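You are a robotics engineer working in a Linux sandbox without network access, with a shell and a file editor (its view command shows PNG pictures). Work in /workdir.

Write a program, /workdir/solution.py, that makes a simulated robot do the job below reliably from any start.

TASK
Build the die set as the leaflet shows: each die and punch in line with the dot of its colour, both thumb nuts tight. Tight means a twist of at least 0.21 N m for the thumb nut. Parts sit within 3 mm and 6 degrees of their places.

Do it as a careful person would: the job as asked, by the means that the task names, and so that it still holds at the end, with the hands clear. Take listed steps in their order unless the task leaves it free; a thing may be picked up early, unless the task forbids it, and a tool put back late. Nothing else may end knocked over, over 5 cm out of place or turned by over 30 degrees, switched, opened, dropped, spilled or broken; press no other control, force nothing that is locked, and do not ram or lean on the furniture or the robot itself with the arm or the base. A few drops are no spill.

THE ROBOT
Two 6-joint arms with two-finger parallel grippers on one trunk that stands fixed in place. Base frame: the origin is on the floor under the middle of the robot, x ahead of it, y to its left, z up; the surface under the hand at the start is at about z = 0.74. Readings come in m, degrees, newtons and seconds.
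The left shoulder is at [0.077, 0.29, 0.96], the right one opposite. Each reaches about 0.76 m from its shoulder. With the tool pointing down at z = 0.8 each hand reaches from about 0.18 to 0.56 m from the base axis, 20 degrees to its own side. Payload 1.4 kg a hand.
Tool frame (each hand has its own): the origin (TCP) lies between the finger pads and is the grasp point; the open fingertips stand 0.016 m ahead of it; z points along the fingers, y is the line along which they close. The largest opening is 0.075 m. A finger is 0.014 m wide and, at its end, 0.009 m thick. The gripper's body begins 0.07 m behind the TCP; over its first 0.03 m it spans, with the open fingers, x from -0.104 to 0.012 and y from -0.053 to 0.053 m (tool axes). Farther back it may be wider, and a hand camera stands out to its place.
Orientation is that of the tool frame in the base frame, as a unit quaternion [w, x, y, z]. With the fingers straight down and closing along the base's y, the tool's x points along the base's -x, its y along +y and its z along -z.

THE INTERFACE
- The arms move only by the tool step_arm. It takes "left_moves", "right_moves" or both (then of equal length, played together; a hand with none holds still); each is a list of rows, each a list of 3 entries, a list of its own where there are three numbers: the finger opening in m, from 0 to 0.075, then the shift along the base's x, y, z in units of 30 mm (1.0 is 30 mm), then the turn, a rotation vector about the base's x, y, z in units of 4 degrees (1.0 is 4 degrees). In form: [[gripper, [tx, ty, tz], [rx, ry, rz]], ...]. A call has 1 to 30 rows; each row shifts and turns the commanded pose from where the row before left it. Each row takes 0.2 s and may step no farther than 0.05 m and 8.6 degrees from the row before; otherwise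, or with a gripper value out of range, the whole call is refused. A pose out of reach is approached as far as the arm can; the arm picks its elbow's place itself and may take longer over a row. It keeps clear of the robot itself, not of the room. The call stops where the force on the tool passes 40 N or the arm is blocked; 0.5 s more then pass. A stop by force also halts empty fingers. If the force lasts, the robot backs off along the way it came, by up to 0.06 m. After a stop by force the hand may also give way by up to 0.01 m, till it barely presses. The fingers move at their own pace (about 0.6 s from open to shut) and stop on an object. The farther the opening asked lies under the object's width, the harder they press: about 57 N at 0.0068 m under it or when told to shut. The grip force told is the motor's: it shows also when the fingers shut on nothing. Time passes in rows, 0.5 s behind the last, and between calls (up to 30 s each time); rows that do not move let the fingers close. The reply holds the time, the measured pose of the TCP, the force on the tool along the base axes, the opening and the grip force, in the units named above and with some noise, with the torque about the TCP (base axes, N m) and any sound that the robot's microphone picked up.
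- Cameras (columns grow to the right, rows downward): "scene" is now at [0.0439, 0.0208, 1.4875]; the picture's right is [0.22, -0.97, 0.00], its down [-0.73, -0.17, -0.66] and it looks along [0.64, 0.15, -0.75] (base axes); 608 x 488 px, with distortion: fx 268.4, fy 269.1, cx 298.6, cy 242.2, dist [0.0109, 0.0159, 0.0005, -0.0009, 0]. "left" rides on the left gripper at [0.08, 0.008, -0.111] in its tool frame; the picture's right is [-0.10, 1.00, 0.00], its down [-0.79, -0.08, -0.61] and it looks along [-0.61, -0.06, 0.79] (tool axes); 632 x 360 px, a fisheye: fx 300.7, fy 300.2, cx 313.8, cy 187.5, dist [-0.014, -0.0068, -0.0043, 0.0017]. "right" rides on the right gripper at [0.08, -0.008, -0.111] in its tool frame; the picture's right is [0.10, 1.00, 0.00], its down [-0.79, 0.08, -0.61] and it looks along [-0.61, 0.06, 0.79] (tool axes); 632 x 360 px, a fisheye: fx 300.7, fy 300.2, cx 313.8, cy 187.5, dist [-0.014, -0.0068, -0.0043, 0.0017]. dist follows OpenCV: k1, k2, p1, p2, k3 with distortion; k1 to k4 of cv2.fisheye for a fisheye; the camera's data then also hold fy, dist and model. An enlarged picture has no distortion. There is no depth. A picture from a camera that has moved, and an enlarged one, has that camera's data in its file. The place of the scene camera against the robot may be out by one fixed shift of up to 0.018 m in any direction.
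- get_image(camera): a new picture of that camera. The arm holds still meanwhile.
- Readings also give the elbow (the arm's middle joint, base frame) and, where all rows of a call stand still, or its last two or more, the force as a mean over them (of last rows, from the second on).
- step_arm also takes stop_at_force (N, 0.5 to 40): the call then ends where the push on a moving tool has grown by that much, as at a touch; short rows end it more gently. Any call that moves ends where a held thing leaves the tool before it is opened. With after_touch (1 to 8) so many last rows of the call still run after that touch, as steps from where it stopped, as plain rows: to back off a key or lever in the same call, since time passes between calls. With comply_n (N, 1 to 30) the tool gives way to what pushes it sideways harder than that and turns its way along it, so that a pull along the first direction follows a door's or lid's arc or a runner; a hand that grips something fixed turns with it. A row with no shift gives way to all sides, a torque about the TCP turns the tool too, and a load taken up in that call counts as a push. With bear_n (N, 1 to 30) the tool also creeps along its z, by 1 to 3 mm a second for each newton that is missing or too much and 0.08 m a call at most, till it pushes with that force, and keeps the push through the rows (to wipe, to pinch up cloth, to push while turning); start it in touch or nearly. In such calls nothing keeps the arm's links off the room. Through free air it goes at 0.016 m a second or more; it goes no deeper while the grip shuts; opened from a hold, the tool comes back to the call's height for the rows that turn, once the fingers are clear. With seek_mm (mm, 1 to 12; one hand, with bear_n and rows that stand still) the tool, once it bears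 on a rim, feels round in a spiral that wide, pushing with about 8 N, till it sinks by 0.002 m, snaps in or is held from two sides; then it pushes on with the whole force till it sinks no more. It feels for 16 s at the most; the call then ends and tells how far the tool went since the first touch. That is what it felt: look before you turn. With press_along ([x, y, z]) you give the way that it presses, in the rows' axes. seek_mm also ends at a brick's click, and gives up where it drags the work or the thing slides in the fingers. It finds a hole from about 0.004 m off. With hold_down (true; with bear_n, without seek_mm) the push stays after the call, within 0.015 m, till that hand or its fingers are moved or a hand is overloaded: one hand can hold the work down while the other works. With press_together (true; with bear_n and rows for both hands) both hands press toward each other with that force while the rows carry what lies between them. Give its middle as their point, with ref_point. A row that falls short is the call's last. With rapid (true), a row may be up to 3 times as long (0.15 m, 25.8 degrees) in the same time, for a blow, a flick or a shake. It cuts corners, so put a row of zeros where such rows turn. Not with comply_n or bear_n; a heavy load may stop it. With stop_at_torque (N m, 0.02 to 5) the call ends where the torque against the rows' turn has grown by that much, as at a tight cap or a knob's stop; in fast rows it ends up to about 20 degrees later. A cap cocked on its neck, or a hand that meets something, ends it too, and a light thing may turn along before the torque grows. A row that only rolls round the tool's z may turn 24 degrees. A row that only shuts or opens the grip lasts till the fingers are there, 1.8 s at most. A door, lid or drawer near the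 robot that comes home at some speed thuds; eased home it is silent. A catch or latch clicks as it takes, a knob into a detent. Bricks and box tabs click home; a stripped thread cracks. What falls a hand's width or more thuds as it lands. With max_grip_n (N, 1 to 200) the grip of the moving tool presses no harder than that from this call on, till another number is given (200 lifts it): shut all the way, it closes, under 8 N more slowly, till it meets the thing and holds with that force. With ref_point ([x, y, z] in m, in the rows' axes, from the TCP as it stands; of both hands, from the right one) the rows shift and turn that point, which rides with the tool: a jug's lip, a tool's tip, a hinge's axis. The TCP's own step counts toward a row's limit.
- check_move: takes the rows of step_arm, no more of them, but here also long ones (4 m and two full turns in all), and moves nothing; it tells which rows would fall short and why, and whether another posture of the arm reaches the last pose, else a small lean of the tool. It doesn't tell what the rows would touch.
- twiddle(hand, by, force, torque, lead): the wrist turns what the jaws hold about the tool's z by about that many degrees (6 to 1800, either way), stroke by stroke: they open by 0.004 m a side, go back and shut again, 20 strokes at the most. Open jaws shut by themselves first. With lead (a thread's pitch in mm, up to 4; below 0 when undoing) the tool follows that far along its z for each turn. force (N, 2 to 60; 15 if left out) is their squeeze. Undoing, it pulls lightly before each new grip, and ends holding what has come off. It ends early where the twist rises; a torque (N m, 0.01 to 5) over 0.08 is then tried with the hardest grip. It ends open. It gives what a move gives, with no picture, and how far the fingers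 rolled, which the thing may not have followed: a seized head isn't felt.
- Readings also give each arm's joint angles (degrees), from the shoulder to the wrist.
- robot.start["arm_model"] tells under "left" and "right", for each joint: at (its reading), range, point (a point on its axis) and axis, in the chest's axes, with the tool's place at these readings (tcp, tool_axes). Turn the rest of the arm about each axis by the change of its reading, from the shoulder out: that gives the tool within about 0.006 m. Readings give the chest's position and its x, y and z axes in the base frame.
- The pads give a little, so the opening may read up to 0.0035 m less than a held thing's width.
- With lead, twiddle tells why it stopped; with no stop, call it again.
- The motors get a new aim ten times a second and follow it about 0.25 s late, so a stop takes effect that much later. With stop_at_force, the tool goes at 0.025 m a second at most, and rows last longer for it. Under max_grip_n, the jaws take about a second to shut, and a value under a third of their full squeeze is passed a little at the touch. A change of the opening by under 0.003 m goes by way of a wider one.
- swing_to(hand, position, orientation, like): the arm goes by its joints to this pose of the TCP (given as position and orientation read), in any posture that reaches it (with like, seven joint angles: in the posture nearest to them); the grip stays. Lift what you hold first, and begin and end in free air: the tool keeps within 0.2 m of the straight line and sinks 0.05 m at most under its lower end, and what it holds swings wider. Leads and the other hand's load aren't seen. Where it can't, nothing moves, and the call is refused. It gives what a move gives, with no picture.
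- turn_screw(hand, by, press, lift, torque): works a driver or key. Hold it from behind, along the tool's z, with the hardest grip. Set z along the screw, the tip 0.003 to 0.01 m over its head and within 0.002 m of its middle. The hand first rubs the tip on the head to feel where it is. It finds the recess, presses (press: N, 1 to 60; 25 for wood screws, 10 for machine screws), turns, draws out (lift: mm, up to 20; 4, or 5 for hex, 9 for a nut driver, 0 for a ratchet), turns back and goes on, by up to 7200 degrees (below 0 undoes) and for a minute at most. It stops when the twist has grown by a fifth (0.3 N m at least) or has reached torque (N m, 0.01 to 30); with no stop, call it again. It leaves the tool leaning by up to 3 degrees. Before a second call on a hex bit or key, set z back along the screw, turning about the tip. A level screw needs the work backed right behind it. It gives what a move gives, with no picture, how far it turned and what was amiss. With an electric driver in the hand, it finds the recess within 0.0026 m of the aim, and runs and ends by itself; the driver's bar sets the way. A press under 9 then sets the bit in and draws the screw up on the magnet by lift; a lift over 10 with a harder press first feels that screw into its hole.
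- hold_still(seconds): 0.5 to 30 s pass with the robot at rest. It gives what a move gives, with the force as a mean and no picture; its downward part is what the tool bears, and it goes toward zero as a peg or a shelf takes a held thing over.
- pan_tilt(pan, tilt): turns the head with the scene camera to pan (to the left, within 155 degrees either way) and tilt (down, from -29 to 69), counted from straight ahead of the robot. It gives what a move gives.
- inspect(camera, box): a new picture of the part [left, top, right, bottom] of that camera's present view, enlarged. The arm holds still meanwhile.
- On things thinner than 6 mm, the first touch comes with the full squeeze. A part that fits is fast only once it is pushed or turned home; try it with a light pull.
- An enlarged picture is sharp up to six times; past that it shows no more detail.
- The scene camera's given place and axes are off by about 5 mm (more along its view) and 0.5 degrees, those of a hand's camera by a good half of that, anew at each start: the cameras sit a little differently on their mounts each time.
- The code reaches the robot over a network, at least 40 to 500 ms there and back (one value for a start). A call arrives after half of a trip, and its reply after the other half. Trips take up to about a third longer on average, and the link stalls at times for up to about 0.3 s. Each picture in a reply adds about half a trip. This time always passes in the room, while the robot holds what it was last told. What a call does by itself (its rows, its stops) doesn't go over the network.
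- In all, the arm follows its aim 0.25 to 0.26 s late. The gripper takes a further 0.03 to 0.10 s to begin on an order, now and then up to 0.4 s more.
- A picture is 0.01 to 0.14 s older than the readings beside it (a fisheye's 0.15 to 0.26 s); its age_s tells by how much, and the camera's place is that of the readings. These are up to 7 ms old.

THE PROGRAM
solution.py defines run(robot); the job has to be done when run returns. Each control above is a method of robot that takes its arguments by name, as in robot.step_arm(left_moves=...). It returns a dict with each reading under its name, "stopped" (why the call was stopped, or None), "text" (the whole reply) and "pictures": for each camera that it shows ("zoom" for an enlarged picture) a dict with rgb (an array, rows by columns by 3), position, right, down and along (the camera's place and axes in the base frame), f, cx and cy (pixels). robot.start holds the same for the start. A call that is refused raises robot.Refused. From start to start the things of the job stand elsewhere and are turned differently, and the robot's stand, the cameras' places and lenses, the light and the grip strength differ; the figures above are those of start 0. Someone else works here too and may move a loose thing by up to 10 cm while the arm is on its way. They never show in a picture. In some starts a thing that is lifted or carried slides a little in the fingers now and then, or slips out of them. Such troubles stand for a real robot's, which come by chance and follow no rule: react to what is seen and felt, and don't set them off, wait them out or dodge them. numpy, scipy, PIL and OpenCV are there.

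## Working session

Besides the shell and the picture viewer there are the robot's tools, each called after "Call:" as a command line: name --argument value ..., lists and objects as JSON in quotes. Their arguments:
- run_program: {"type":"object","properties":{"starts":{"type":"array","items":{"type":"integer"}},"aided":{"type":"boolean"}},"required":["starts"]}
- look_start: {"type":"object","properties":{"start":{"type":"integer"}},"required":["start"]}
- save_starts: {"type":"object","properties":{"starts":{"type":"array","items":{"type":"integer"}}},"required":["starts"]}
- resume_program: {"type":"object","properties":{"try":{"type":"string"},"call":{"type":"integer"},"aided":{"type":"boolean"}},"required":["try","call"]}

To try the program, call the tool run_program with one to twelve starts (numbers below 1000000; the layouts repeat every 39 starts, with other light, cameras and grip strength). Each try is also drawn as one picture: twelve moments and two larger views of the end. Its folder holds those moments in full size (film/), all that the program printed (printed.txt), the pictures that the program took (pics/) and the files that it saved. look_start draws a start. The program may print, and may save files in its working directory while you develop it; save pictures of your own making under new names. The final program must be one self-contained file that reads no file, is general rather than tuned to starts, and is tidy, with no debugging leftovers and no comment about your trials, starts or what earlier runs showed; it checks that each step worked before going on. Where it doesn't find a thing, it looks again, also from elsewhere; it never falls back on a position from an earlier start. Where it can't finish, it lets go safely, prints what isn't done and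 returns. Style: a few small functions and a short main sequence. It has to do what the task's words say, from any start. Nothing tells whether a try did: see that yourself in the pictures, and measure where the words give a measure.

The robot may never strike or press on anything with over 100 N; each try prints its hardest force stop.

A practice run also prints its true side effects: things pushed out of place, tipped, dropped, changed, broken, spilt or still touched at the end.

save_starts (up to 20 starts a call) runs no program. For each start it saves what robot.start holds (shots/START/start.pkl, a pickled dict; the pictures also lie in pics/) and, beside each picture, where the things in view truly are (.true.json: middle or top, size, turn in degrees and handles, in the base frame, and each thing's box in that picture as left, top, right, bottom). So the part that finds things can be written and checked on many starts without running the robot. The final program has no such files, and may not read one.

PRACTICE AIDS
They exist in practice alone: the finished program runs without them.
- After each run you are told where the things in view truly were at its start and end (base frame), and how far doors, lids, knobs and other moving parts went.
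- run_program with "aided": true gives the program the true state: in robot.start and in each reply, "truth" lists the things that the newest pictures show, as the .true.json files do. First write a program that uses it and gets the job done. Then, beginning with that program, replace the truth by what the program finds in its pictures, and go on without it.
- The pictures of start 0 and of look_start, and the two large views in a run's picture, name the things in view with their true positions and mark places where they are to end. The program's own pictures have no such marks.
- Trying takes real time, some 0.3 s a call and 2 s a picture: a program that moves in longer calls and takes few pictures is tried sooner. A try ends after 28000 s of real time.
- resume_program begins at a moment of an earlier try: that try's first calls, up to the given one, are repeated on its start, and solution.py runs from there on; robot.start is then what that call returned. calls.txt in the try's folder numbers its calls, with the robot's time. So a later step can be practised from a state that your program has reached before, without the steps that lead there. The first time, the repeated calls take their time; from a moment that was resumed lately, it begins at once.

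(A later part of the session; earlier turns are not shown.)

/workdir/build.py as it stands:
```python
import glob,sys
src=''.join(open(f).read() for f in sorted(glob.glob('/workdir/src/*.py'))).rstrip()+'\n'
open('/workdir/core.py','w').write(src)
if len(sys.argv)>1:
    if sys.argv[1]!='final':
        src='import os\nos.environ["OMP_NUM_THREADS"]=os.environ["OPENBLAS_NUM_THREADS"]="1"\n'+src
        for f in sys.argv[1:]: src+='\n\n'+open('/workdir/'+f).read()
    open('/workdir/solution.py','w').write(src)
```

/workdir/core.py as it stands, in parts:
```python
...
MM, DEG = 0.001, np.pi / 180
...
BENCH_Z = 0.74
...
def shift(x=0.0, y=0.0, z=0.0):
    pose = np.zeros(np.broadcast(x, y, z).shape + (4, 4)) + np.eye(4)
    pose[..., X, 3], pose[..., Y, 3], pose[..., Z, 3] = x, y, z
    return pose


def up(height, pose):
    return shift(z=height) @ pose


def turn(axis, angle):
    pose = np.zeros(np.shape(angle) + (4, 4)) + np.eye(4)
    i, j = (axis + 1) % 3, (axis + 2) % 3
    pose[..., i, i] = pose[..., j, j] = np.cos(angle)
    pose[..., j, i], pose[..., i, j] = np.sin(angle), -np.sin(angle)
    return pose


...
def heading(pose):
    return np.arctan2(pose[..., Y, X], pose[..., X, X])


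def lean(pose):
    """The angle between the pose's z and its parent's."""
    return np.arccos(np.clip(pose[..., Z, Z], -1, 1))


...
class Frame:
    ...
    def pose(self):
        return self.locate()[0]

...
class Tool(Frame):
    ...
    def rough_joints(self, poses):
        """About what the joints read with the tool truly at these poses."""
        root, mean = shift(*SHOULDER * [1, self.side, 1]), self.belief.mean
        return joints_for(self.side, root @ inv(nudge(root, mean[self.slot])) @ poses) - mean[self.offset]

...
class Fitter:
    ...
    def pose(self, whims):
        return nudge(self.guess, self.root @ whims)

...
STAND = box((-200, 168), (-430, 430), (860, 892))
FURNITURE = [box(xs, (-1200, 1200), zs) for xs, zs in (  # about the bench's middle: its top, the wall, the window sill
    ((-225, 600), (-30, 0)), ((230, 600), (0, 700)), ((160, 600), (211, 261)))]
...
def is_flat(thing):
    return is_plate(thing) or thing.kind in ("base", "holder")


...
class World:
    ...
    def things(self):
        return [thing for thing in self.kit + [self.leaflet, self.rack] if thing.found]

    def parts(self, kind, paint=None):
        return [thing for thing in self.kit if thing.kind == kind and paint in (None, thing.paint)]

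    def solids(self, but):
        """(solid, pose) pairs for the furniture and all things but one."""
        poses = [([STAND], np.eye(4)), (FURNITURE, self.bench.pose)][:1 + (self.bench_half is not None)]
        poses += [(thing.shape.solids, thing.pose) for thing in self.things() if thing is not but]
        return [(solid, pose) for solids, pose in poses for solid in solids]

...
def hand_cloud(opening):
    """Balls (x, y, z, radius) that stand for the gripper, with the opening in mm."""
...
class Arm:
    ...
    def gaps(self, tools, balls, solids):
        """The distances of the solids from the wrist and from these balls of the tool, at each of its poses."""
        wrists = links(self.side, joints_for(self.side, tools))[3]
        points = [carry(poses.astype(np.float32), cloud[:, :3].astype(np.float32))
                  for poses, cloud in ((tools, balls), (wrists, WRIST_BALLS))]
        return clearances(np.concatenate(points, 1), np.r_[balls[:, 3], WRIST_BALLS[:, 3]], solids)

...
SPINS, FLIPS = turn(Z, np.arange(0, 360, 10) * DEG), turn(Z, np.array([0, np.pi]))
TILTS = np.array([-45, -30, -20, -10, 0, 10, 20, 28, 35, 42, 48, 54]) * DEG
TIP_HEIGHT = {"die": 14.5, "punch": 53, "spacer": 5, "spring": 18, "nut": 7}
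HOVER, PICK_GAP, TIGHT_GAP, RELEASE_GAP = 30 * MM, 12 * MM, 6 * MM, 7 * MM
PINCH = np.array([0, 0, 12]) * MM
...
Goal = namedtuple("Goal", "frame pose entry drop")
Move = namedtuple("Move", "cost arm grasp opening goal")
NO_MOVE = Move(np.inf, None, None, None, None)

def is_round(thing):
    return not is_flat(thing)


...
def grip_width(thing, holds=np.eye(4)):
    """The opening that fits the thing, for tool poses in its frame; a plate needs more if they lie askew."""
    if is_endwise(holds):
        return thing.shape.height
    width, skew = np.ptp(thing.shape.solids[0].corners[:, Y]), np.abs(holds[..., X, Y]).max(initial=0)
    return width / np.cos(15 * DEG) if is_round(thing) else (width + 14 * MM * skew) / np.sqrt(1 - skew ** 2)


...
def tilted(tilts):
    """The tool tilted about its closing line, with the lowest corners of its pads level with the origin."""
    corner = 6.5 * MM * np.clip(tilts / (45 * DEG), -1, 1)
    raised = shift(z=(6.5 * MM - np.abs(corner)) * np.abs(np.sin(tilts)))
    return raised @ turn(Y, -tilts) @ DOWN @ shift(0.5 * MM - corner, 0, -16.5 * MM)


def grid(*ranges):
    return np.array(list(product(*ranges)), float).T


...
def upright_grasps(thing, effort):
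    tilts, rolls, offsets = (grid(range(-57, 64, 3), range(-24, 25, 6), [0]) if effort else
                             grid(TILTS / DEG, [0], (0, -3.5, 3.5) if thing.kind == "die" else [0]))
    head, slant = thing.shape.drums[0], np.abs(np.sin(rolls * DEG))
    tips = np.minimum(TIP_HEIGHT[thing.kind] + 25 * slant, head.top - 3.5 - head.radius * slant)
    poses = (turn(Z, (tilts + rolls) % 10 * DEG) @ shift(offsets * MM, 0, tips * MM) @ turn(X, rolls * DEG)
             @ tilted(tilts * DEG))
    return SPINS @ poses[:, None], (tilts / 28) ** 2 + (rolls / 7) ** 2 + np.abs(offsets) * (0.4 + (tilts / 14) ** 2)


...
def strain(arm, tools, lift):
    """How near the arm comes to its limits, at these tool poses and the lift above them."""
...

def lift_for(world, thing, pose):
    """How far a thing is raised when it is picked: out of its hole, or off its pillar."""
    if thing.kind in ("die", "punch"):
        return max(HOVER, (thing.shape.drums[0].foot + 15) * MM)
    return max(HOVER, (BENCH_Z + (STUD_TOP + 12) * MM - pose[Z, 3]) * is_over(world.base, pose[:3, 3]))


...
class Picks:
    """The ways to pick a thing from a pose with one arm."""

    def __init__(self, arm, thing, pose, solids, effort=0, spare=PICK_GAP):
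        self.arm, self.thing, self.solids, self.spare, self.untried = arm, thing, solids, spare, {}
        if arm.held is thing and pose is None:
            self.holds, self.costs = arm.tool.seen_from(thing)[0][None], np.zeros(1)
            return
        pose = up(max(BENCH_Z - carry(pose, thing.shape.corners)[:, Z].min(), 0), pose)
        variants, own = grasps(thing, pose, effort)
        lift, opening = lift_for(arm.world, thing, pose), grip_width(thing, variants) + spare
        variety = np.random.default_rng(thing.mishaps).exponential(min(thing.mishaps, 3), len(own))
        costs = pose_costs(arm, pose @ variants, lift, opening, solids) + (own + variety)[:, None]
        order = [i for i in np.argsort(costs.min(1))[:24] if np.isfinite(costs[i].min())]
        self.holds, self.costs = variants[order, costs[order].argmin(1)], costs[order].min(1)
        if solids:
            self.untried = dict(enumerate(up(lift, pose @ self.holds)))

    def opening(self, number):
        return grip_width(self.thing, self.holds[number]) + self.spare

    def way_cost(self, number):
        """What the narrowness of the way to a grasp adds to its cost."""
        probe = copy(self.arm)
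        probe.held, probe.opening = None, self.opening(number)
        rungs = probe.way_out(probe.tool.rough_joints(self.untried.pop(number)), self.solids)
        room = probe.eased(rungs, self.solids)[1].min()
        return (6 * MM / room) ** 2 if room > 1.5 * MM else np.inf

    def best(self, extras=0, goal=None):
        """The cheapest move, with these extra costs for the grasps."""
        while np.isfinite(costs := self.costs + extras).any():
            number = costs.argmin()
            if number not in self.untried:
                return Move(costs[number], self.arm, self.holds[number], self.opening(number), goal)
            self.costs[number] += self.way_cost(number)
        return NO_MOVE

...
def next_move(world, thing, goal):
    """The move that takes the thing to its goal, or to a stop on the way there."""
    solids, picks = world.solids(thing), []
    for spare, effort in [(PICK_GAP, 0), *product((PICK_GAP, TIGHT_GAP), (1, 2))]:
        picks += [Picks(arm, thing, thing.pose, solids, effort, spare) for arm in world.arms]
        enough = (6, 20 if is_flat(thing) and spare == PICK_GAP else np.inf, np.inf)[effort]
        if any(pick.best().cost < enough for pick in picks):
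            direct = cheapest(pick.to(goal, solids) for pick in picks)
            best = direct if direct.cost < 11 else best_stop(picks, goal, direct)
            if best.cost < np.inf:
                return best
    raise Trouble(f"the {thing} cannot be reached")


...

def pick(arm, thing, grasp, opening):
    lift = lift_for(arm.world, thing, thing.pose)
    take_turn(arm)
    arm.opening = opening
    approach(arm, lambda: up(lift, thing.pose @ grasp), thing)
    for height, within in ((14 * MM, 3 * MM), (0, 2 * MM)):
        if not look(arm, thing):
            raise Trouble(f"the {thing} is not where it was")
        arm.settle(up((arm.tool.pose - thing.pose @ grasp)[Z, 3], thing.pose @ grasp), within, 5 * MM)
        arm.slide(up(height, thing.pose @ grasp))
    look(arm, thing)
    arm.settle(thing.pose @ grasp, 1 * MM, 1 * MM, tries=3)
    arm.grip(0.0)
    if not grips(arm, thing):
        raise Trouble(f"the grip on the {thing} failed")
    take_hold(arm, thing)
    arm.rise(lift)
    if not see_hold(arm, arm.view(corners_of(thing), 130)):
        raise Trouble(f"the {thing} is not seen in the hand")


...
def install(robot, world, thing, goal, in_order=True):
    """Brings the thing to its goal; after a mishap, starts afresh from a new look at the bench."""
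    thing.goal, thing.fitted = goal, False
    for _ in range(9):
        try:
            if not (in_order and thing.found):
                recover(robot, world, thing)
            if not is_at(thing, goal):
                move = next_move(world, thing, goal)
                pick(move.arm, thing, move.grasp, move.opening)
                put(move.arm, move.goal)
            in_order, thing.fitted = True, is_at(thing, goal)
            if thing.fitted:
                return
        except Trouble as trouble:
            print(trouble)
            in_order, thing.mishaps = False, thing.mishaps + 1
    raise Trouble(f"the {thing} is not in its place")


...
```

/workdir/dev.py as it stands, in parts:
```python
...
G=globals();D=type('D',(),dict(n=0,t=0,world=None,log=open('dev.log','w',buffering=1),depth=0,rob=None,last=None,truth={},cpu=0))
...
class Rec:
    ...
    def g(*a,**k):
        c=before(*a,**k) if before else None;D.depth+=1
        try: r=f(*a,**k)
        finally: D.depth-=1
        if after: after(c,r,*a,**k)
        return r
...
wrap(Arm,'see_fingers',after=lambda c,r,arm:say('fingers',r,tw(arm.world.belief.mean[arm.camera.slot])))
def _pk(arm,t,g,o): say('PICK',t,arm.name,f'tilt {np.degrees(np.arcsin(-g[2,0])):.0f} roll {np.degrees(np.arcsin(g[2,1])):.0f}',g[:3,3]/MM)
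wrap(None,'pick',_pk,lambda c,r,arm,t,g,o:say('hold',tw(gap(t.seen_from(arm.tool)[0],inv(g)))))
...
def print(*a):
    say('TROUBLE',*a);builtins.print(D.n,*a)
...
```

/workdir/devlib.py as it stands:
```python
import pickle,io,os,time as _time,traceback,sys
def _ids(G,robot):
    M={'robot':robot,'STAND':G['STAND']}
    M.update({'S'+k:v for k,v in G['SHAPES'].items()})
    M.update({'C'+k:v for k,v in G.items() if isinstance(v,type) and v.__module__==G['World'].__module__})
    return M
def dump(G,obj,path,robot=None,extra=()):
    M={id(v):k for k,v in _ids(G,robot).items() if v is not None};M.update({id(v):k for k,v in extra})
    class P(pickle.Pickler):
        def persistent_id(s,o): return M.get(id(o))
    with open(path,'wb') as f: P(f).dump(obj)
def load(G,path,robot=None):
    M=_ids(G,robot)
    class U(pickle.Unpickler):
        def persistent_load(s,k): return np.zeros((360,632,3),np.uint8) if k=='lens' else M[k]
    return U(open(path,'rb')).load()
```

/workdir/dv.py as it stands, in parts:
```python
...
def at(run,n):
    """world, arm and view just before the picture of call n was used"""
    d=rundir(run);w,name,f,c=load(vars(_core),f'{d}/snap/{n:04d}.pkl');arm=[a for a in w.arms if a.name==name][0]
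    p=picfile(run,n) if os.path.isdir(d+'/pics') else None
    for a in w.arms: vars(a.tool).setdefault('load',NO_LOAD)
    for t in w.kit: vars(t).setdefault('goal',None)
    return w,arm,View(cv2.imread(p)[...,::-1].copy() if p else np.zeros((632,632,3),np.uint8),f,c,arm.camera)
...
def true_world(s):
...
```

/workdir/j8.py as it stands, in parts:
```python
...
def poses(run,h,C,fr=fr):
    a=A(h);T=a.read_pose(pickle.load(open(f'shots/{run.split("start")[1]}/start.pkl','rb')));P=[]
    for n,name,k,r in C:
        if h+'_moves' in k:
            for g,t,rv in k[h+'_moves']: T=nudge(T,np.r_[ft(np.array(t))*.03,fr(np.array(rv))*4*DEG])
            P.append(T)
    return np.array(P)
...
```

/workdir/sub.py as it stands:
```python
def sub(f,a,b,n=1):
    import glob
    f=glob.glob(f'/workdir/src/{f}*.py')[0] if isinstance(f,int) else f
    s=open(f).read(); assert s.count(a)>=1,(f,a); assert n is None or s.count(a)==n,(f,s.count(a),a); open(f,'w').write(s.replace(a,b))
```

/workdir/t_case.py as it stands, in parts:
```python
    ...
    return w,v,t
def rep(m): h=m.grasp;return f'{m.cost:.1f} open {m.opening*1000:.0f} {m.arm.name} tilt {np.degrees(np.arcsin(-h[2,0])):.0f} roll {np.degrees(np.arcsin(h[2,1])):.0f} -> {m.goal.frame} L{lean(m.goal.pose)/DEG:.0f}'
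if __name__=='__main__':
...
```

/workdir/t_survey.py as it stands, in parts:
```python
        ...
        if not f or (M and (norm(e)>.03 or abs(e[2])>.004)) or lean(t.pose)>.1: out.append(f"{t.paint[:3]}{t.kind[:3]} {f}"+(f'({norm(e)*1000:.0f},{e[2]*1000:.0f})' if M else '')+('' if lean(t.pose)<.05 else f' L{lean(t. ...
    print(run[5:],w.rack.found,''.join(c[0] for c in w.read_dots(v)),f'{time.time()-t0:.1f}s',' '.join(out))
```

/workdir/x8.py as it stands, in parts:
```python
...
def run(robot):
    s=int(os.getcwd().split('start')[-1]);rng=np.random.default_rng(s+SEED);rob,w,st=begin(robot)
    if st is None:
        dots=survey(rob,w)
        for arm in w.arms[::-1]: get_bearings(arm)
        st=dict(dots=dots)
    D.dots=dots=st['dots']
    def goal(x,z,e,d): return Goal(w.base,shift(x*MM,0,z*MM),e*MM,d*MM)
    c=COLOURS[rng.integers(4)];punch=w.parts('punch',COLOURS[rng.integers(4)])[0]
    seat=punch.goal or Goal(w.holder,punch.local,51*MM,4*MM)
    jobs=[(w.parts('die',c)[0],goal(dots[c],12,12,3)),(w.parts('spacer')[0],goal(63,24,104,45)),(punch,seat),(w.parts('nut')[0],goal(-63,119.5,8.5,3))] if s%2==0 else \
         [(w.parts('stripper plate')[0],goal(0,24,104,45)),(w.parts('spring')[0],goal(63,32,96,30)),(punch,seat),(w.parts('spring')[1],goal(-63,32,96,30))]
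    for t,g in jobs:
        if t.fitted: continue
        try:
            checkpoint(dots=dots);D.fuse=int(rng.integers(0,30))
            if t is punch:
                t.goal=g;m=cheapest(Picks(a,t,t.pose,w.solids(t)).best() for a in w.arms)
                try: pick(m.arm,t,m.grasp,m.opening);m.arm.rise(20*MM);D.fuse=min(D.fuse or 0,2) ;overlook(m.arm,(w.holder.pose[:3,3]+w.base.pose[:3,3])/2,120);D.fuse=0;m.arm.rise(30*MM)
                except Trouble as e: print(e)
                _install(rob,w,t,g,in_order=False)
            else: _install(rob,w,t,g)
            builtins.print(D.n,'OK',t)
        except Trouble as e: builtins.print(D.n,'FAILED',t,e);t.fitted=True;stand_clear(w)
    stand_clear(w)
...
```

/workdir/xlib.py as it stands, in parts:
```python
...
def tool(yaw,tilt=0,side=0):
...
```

```bash
cd /workdir && cat > t_tmp.py <<'E'
from dv import *
w=true_world(23);t=w.parts('spacer')[1];arm=w.arms[1]
names=[('stand',STAND,np.eye(4))]+[(n,f,w.bench.pose) for n,f in zip(('bench','wall','sill'),FURNITURE)]+[(o.kind,so,o.pose) for o in w.things() if o is not t and o.kind not in ('die',) for so in o.shape.solids]
S=[x[1:] for x in names];B=hand_cloud(30)[::3];B=np.vstack([B,hand_cloud(30)[-12:]])
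lo,hi=np.array([[-180,-60,-25,4,-4],[180,65,25,11,4]],float);rng=np.random.default_rng(0)
def T(p): return t.pose@turn(Z,p[:,0]*DEG)@shift(p[:,4]*MM,0,p[:,3]*MM)@turn(X,p[:,2]*DEG)@tilted(p[:,1]*DEG)
def room(p,lift):
    P=T(p);g=np.full(len(p),-1.);ok=np.isfinite(strain(arm,P,lift));g[ok]=np.minimum(arm.gaps(P[ok],B,S).min(1),arm.gaps(up(lift,P[ok]),B,S).min(1));return g
for lift in (30*MM,12*MM):
    t0=time.time();p=rng.uniform(lo,hi,(4000,5));g=room(p,lift);k=np.argsort(-g)[:30];p,g=p[k],g[k]
    for it in range(40):
        q=np.clip(p+rng.normal(size=p.shape)*[5,3,3,1.5,1]*.95**it,lo,hi);h=room(q,lift);b=h>g;p[b],g[b]=q[b],h[b]
    print(lift,time.time()-t0)
    for b in np.argsort(-g)[:10]:
        P=T(p[b:b+1])[0];G=[min(arm.gaps(up(h,P)[None],B,[x]).min() for h in (0,lift)) for x in S]
        print('   ',p[b].round(1),'z',P[:3,2].round(2),'q',(arm.tool.rough_joints(P)/DEG).round(),[(names[k][0],round(G[k]*1000)) for k in np.argsort(G)[:4]],flush=True)
E
timeout 200 python t_tmp.py
```

```text
0.03 2.5104238986968994
    [ 63.4  40.2 -22.5  10.6  -3.4] z [ 0.55  0.45 -0.71] q [  5.  43. 109. -11.  66. -59.] [('spring', 7), ('sill', 7), ('holder', 7), ('bench', 8)]
    [ 62.3  41.8 -22.5  10.    4. ] z [ 0.56  0.46 -0.69] q [  5.  43. 109. -14.  66. -57.] [('bench', 7), ('holder', 7), ('sill', 7), ('spring', 8)]
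    [ 63.7  39.9 -23.4  10.2   0.3] z [ 0.56  0.44 -0.7 ] q [  5.  43. 109. -12.  67. -59.] [('bench', 7), ('spring', 7), ('sill', 8), ('holder', 8)]
    [ 62.1  41.4 -22.6   9.4   3.7] z [ 0.56  0.45 -0.69] q [  5.  43. 109. -14.  67. -57.] [('bench', 6), ('holder', 7), ('sill', 7), ('spring', 8)]
    [ 62.9  39.4 -22.8  10.3  -1.4] z [ 0.56  0.43 -0.71] q [  5.  43. 109. -12.  68. -58.] [('holder', 6), ('bench', 7), ('sill', 7), ('spring', 9)]
    [ 63.8  39.2 -24.1  10.1   3.3] z [ 0.56  0.43 -0.71] q [  6.  43. 109. -13.  68. -59.] [('bench', 6), ('holder', 7), ('sill', 8), ('spring', 9)]
    [ 62.1  42.3 -23.6   9.8   2.5] z [ 0.58  0.46 -0.68] q [  5.  43. 111. -16.  66. -57.] [('spring', 6), ('bench', 6), ('holder', 7), ('sill', 12)]
    [ 72.7  53.2 -24.9  10.9   1.9] z [ 0.48  0.69 -0.54] q [ -2.  47. 109. -16.  45. -70.] [('bench', 6), ('sill', 6), ('spring', 7), ('holder', 7)]
    [ 72.9  52.5 -24.7   9.9  -0.2] z [ 0.48  0.68 -0.55] q [ -2.  47. 109. -15.  46. -70.] [('bench', 5), ('sill', 5), ('spring', 6), ('holder', 7)]
    [-44.9  40.6  21.    9.8  -1.1] z [ 0.65 -0.27 -0.71] q [ 13.  43. 108. -10. 114.  57.] [('holder', 4), ('bench', 4), ('leaflet', 4), ('punch', 6)]
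0.012 2.5401666164398193
    [ 63.9  39.9 -23.8  11.   -2. ] z [ 0.56  0.44 -0.7 ] q [  5.  42. 110. -13.  67. -59.] [('bench', 7), ('holder', 7), ('spring', 7), ('sill', 10)]
    [ 62.4  40.6 -22.7  10.8   2.5] z [ 0.56  0.44 -0.7 ] q [  5.  43. 109. -13.  67. -57.] [('sill', 7), ('holder', 7), ('bench', 8), ('spring', 8)]
    [ 63.3  39.9 -23.2   9.6   3.2] z [ 0.56  0.44 -0.71] q [  6.  43. 109. -12.  68. -58.] [('bench', 6), ('sill', 6), ('holder', 7), ('spring', 8)]
    [ 72.6  48.3 -25.   10.1   3.7] z [ 0.49  0.63 -0.6 ] q [  1.  45. 109. -14.  51. -69.] [('sill', 5), ('spring', 6), ('bench', 6), ('holder', 7)]
    [-113.1  -35.4    3.6   10.9   -4. ] z [ 0.27  0.51 -0.81] q [ -5.  55.  88.  21.  58. 111.] [('sill', 4), ('bench', 4), ('holder', 6), ('punch', 21)]
    [ 60.   42.7 -20.4   7.9  -2.3] z [ 0.56  0.46 -0.69] q [  4.  43. 109. -13.  65. -55.] [('holder', 4), ('spring', 4), ('bench', 6), ('sill', 8)]
    [-114.8  -34.1    2.3    8.8   -3.2] z [ 0.26  0.49 -0.83] q [ -5.  55.  88.  22.  59. 113.] [('bench', 4), ('sill', 4), ('holder', 6), ('punch', 18)]
    [-49.6  35.2  23.   10.3   0.4] z [ 0.62 -0.23 -0.75] q [ 11.  43. 106.  -6. 110.  61.] [('sill', 4), ('bench', 4), ('leaflet', 5), ('holder', 5)]
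    [-47.6  38.7  21.4   9.2   3.2] z [ 0.63 -0.27 -0.73] q [ 12.  44. 106.  -7. 113.  59.] [('bench', 3), ('holder', 4), ('leaflet', 5), ('sill', 5)]
    [-46.3  37.6  20.6   8.3  -1.5] z [ 0.62 -0.25 -0.74] q [ 12.  44. 106.  -6. 112.  58.] [('bench', 3), ('holder', 4), ('sill', 4), ('leaflet', 5)]
```

```bash
cd /workdir && grep -h "PICK" runs/03[2-6]_*/dev.log | awk '{for(i=1;i<=NF;i++) if($i=="roll"){r=$(i+1); if(r>=6||r<=-6) print}}' | cut -c1-100 | wc -l; grep "PICK" runs/03[2346]_*/dev.log | awk '{for(i=1;i<=NF;i++) if($i=="roll"){r=$(i+1); if(r>=9||r<=-9) print}}' | sed 's/runs.//; s/.dev.log//; s/  */ /g' | cut -c1-100 | grep -v plate | head -20; python - <<'E'
from sub import sub
sub(70,'''HOVER, PICK_GAP, TIGHT_GAP, RELEASE_GAP = 30 * MM, 12 * MM, 6 * MM, 7 * MM''','''HOVER, LOW_HOVER, RELEASE_GAP = 30 * MM, 14 * MM, 7 * MM''')
sub(70,'''Move = namedtuple("Move", "cost arm grasp opening goal")
''','''# How much wider than a thing the fingers open to pick it, and from how high they come down to it.
Leeway = namedtuple("Leeway", "gap hover")
AMPLE, SCANT = Leeway(12 * MM, HOVER), Leeway(6 * MM, LOW_HOVER)
Move = namedtuple("Move", "cost arm grasp leeway goal")
''')
sub(70,'''    tilts, rolls, offsets = (grid(range(-57, 64, 3), range(-24, 25, 6), [0]) if effort else
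                             grid(TILTS / DEG, [0], (0, -3.5, 3.5) if thing.kind == "die" else [0]))
    head, slant = thing.shape.drums[0], np.abs(np.sin(rolls * DEG))
    tips = np.minimum(TIP_HEIGHT[thing.kind] + 25 * slant, head.top - 3.5 - head.radius * slant)
''','''    tilts, rolls, offsets = grid(*[
        (TILTS / DEG, [0], (0, -3.5, 3.5) if thing.kind == "die" else [0]),
        (range(-57, 64, 3), range(-24, 25, 6), [0]),
        (range(-58, 64, 3), range(-21, 22, 3), (-2.5, 2.5))][effort])
    head, slant = thing.shape.drums[0], np.abs(np.sin(rolls * DEG))
    usual = TIP_HEIGHT[thing.kind] if effort < 2 else head.top - 7
    tips = np.minimum(usual + 25 * slant, head.top - 3.5 - head.radius * slant)
''')
sub(70,'''    return SPINS @ poses[:, None], (tilts / 28) ** 2 + (rolls / 7) ** 2 + np.abs(offsets) * (0.4 + (tilts / 14) ** 2)
''','''    odd = np.abs(offsets) * (0.4 + (tilts / 14) ** 2 * (effort == 0))
    return SPINS @ poses[:, None], (tilts / 28) ** 2 + (rolls / 7) ** 2 + odd
''')
sub(70,'''def lift_for(world, thing, pose):''','''def lift_for(world, thing, pose, hover):''')
sub(70,'''    if thing.kind in ("die", "punch"):
        return max(HOVER, (thing.shape.drums[0].foot + 15) * MM)
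    return max(HOVER, (BENCH_Z''','''    if thing.kind in ("die", "punch") and pose[Z, 3] > BENCH_Z + 3 * MM:
        return max(hover, (thing.shape.drums[0].foot + 15) * MM)
    return max(hover, (BENCH_Z''')
sub(70,'''effort=0, spare=PICK_GAP):
        self.arm, self.thing, self.solids, self.spare, self.untried = arm, thing, solids, spare, {}''','''effort=0, leeway=AMPLE):
        self.arm, self.thing, self.solids, self.leeway, self.untried = arm, thing, solids, leeway, {}''')
sub(70,'''lift_for(arm.world, thing, pose), grip_width(thing, variants) + spare''','''lift_for(arm.world, thing, pose, leeway.hover), grip_width(thing, variants) + leeway.gap''')
sub(70,'''    def opening(self, number):
        return grip_width(self.thing, self.holds[number]) + self.spare

''','')
sub(70,'''None, self.opening(number)''','''None, grip_width(self.thing, self.holds[number]) + self.leeway.gap''')
sub(70,'''self.holds[number], self.opening(number), goal)''','''self.holds[number], self.leeway, goal)''')
sub(70,'''    for spare, effort in [(PICK_GAP, 0), *product((PICK_GAP, TIGHT_GAP), (1, 2))]:
        picks += [Picks(arm, thing, thing.pose, solids, effort, spare) for arm in world.arms]
        enough = (6, 20 if is_flat(thing) and spare == PICK_GAP else np.inf, np.inf)[effort]
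''','''    for effort, leeway, enough in ((0, AMPLE, 6), (1, AMPLE, 20), (2, AMPLE, 30), (1, SCANT, 0), (2, SCANT, np.inf)):
        picks += [Picks(arm, thing, thing.pose, solids, effort, leeway) for arm in world.arms]
''')
sub(80,'''def pick(arm, thing, grasp, opening):
    lift = lift_for(arm.world, thing, thing.pose)''','''def pick(arm, thing, grasp, leeway):
    lift = lift_for(arm.world, thing, thing.pose, leeway.hover)''')
sub(80,'''    arm.opening = opening
''','''    arm.opening = grip_width(thing, grasp) + leeway.gap
''')
sub(80,'''((14 * MM, 3 * MM), (0, 2 * MM))''','''((LOW_HOVER, 3 * MM), (0, 2 * MM))''')
sub(80,'''move.grasp, move.opening)''','''move.grasp, move.leeway)''')
E
sed -i 's/m.grasp,m.opening/m.grasp,m.leeway/' x8.py; sed -i 's/open {m.opening\*1000:.0f}/gap {m.leeway.gap*1000:.0f}/' t_case.py; sed -i "s/roll {np.degrees(np.arcsin(g\[2,1\])):.0f}',g\[:3,3\]\/MM)/roll {np.degrees(np.arcsin(g[2,1])):.0f}',g[:3,3]\/MM,'SCANT'*(o==SCANT))/" dev.py; python build.py
cat > t_tmp.py <<'E'
from dv import *
def rep(m):
    if m.cost==np.inf: return 'none'
    h=m.grasp;return f'{m.cost:.1f} gap {m.leeway.gap*1000:.0f} {m.arm.name} tilt {np.degrees(np.arcsin(-h[2,0])):.0f} roll {np.degrees(np.arcsin(h[2,1])):.0f}'+(f' -> {m.goal.frame} L{lean(m.goal.pose)/DEG:.0f}' if m.goal else '')
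for w in (true_world(23),at('036_start23',159)[0]):
    t=w.parts('spacer')[1];arm=w.arms[1];S=w.solids(t)
    for e,l in ((1,AMPLE),(2,AMPLE),(1,SCANT),(2,SCANT)):
        t0=time.time();P=Picks(arm,t,t.pose,S,e,l);c=P.costs.round(1)[:8];print(e,l,len(P.costs),c,rep(P.best()),f'{time.time()-t0:.1f}s',flush=True)
t0=time.time();print(rep(next_move(w,t,Goal(w.base,shift(63*MM,0,24*MM),104*MM,45*MM))),time.time()-t0)
E
timeout 200 python t_tmp.py
```

```text
57
032_start15: 265 492.3 PICK purple spring right tilt 26 roll 12 [-3.8 -4.3 40.2]
033_start5: 108 227.3 PICK green die right tilt 44 roll -12 [-7.1 -3.9 34.1]
034_start10: 179 286.6 PICK bronze spacer right tilt 15 roll 12 [-4.2 -1.6 27.3]
034_start11: 301 550.1 PICK purple spring right tilt 55 roll -18 [-9. -8. 38.]
034_start5: 103 226.5 PICK green die right tilt 47 roll -12 [-7.3 -5. 33.7]
034_start8: 127 262.1 PICK blue die right tilt 32 roll 12 [-5.1 -4. 35.3]
036_start26: 272 534.1 PICK bronze spacer right tilt 52 roll -12 [-5.9 -8.4 24.4]
1 Leeway(gap=0.012, hover=0.03) 0 [] none 0.7s
2 Leeway(gap=0.012, hover=0.03) 3 [15.8 17.8 21.3] 16.5 gap 12 right tilt 48 roll -15 2.4s
1 Leeway(gap=0.006, hover=0.014) 1 [18.1] 18.8 gap 6 right tilt 42 roll -18 1.1s
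2 Leeway(gap=0.006, hover=0.014) 5 [10.  10.1 15.3 17.7 20.8] 20.4 gap 6 right tilt 46 roll 12 19.1s
1 Leeway(gap=0.012, hover=0.03) 0 [] none 0.5s
2 Leeway(gap=0.012, hover=0.03) 3 [15.7 17.8 21.5] 16.3 gap 12 right tilt 48 roll -15 2.3s
1 Leeway(gap=0.006, hover=0.014) 1 [18.1] 22.2 gap 6 right tilt 42 roll -18 1.0s
2 Leeway(gap=0.006, hover=0.014) 5 [ 9.3  9.5 15.2 17.7 21.1] 26.5 gap 6 right tilt 46 roll 12 17.9s
24.3 gap 12 right tilt 48 roll -15 -> None L0 17.235230684280396
```

```bash
cd /workdir && cat > t_stat.py <<'E'
from dv import *
import os
np.set_printoptions(precision=0)
R={}
for s in range(28):
    if s==24 or not(os.path.exists(f'tmp/w{s}.pkl') or any(os.path.isdir(d+'/pics') for d in glob.glob(f'runs/*_start{s}'))): print('skip',s);continue
    w=true_world(s);b=w.bench.pose[:2,3];loose=[t for t in w.kit if is_round(t) and t.parent is None and t.found]
    P=np.array([t.pose[:2,3]-b for t in loose])*1000;H=inv(w.holder.pose);dh=min(norm(np.maximum(np.abs((H@t.pose)[:2,3])-[.082,.04],0)) for t in loose)*1000
    dd=min(norm(a.pose[:2,3]-c.pose[:2,3]) for a in loose for c in loose if a is not c)*1000
    print(s,'bench',b*1000,'base',(w.base.pose[:2,3]-b)*1000,round(heading(w.base.pose)/DEG%180),'holder',(w.holder.pose[:2,3]-b)*1000,round(heading(w.holder.pose)/DEG%180),'parts x',np.array([P[:,0].min(),P[:,0].max()]),'y',np.array([P[:,1].min(),P[:,1].max()]),'dh %.0f dd %.0f'%(dh,dd),[str(t) for t in w.kit if not t.found],flush=True)
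E
timeout 500 python t_stat.py
```

```text
0 bench [566. 209.] base [-128.  -63.] 110 holder [ -55. -369.] 78 parts x [-181.  156.] y [-516.  103.] dh 46 dd 75 []
1 bench [415. 301.] base [-105.  102.] 89 holder [ -39. -372.] 99 parts x [-168.   61.] y [-423.  -59.] dh 63 dd 59 []
2 bench [514.  99.] base [-117.  118.] 40 holder [ -46. -364.] 110 parts x [-205.  102.] y [-363.  -18.] dh 54 dd 51 []
3 bench [414. 249.] base [-95.  24.] 115 holder [ -50. -369.] 80 parts x [-156.  -59.] y [-517. -110.] dh 53 dd 50 []
4 bench [465. 254.] base [-94.  26.] 71 holder [ -50. -354.] 100 parts x [-198.  167.] y [-479.  152.] dh 61 dd 90 []
5 bench [514. 201.] base [-118.   94.] 34 holder [ -41. -325.] 101 parts x [-173.  146.] y [-498.  -55.] dh 61 dd 71 []
6 bench [415. 203.] base [-121.  122.] 69 holder [ -26. -305.] 83 parts x [-198.  158.] y [-518.   -5.] dh 57 dd 64 []
7 bench [465. 252.] base [-105.   46.] 49 holder [ -68. -303.] 95 parts x [-170.  135.] y [-485.  -77.] dh 40 dd 48 []
8 bench [415. 155.] base [-126.   80.] 52 holder [  -5. -351.] 93 parts x [-134.  152.] y [-479.  -44.] dh 69 dd 50 []
9 bench [464. 100.] base [-76. -32.] 96 holder [ -11. -308.] 89 parts x [-171.  170.] y [-482.   16.] dh 60 dd 43 []
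10 bench [466. 148.] base [-121.  -57.] 146 holder [ -21. -329.] 91 parts x [-177.  103.] y [-425. -179.] dh 48 dd 58 []
11 bench [514. 102.] base [-116.   94.] 116 holder [  12. -327.] 93 parts x [-155.  169.] y [-485.  -71.] dh 66 dd 67 []
12 bench [564. 156.] base [-104.  106.] 91 holder [ -94. -224.] 104 parts x [-190.  157.] y [-424.  -85.] dh 50 dd 84 []
13 bench [564. 101.] base [-73.  83.] 97 holder [  -8. -363.] 84 parts x [-188.   90.] y [-524.   63.] dh 50 dd 53 []
14 bench [466. 204.] base [-94.  23.] 93 holder [ -14. -319.] 89 parts x [-166.  -24.] y [-500. -107.] dh 34 dd 48 []
15 bench [416. 152.] base [-72.  -1.] 88 holder [ -10. -339.] 93 parts x [-176.  100.] y [-458.   34.] dh 52 dd 65 []
16 bench [565. 251.] base [-103.   37.] 89 holder [ -85. -251.] 98 parts x [-191.   62.] y [-472.  -91.] dh 53 dd 47 []
17 bench [515. 151.] base [-102.  -50.] 89 holder [  -5. -353.] 70 parts x [-197.  146.] y [-495.  131.] dh 66 dd 61 []
18 bench [466. 201.] base [-124.   85.] 71 holder [ -32. -322.] 83 parts x [-163.  127.] y [-493.  -94.] dh 57 dd 54 []
19 bench [466.  99.] base [-79. -22.] 94 holder [ -46. -330.] 89 parts x [-151.  119.] y [-475.  117.] dh 54 dd 86 []
20 bench [416. 205.] base [-120.  -17.] 147 holder [  80. -329.] 81 parts x [-165.  -34.] y [-490. -141.] dh 66 dd 58 []
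21 bench [465. 202.] base [-116.  -26.] 95 holder [-110. -299.] 95 parts x [-197.   79.] y [-487. -265.] dh 41 dd 58 []
22 bench [564. 202.] base [-107.   87.] 82 holder [ -32. -315.] 114 parts x [-194.   29.] y [-474.  -19.] dh 50 dd 51 []
23 bench [416. 103.] base [-147.    1.] 87 holder [  14. -336.] 87 parts x [-134.  153.] y [-495.  -65.] dh 61 dd 76 []
skip 24
25 bench [566. 249.] base [-121.   80.] 72 holder [ -52. -347.] 69 parts x [-178.   58.] y [-482. -121.] dh 42 dd 60 []
26 bench [465.  99.] base [-105.  127.] 100 holder [ -41. -328.] 99 parts x [-179.  119.] y [-510. -222.] dh 50 dd 54 []
27 bench [415. 151.] base [-73.  39.] 88 holder [ -37. -329.] 86 parts x [-170.  110.] y [-495. -192.] dh 46 dd 58 []
```

```bash
cd /workdir; ls; wc -l src/*
```

```text
build.py
bundle.py
c1.py
c2.py
cmd.py
core.py
dev.py
devlib.py
dv.py
fake.py
fk.sh
fk_hook.py
g1.py
g2.py
g3.py
hit.py
j1.py
j10.py
j2.py
j3.py
j4.py
j5.py
j6.py
j7.py
j8.py
j9.py
k1.py
k2.py
kin.py
l1.py
lg.sh
mont.py
p1.py
p2.py
p3.py
pics
rd.sh
runs
s1.py
s2.py
shots
sm.sh
solution.py
src
start0
sub.py
t1.py
t2.py
t3.py
t9.py
t_base.py
t_case.py
t_cv.py
t_die.py
t_drop.py
t_far.py
t_flip.py
t_hard.py
t_load.py
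t_mask.py
t_moved.py
t_nut.py
t_p13.py
t_plan.py
t_plate.py
t_punch.py
t_rest.py
t_sc.py
t_slide.py
t_stat.py
t_survey.py
t_tmp.py
t_way.py
t_why.py
tmp
top.py
tp.sh
tr.py
vlib.py
x1.py
x10.py
x11.py
x12.py
x13.py
x2.py
x3.py
x3h.py
x4.py
x5.py
x6.py
x7.py
x8.py
x9.py
xlib.py
   172 src/10_geometry.py
   165 src/20_shapes.py
   147 src/30_belief.py
   251 src/40_vision.py
   263 src/50_world.py
   327 src/60_arm.py
   274 src/70_plan.py
   381 src/80_job.py
    89 src/85_nuts.py
    37 src/90_main.py
  2106 total
```

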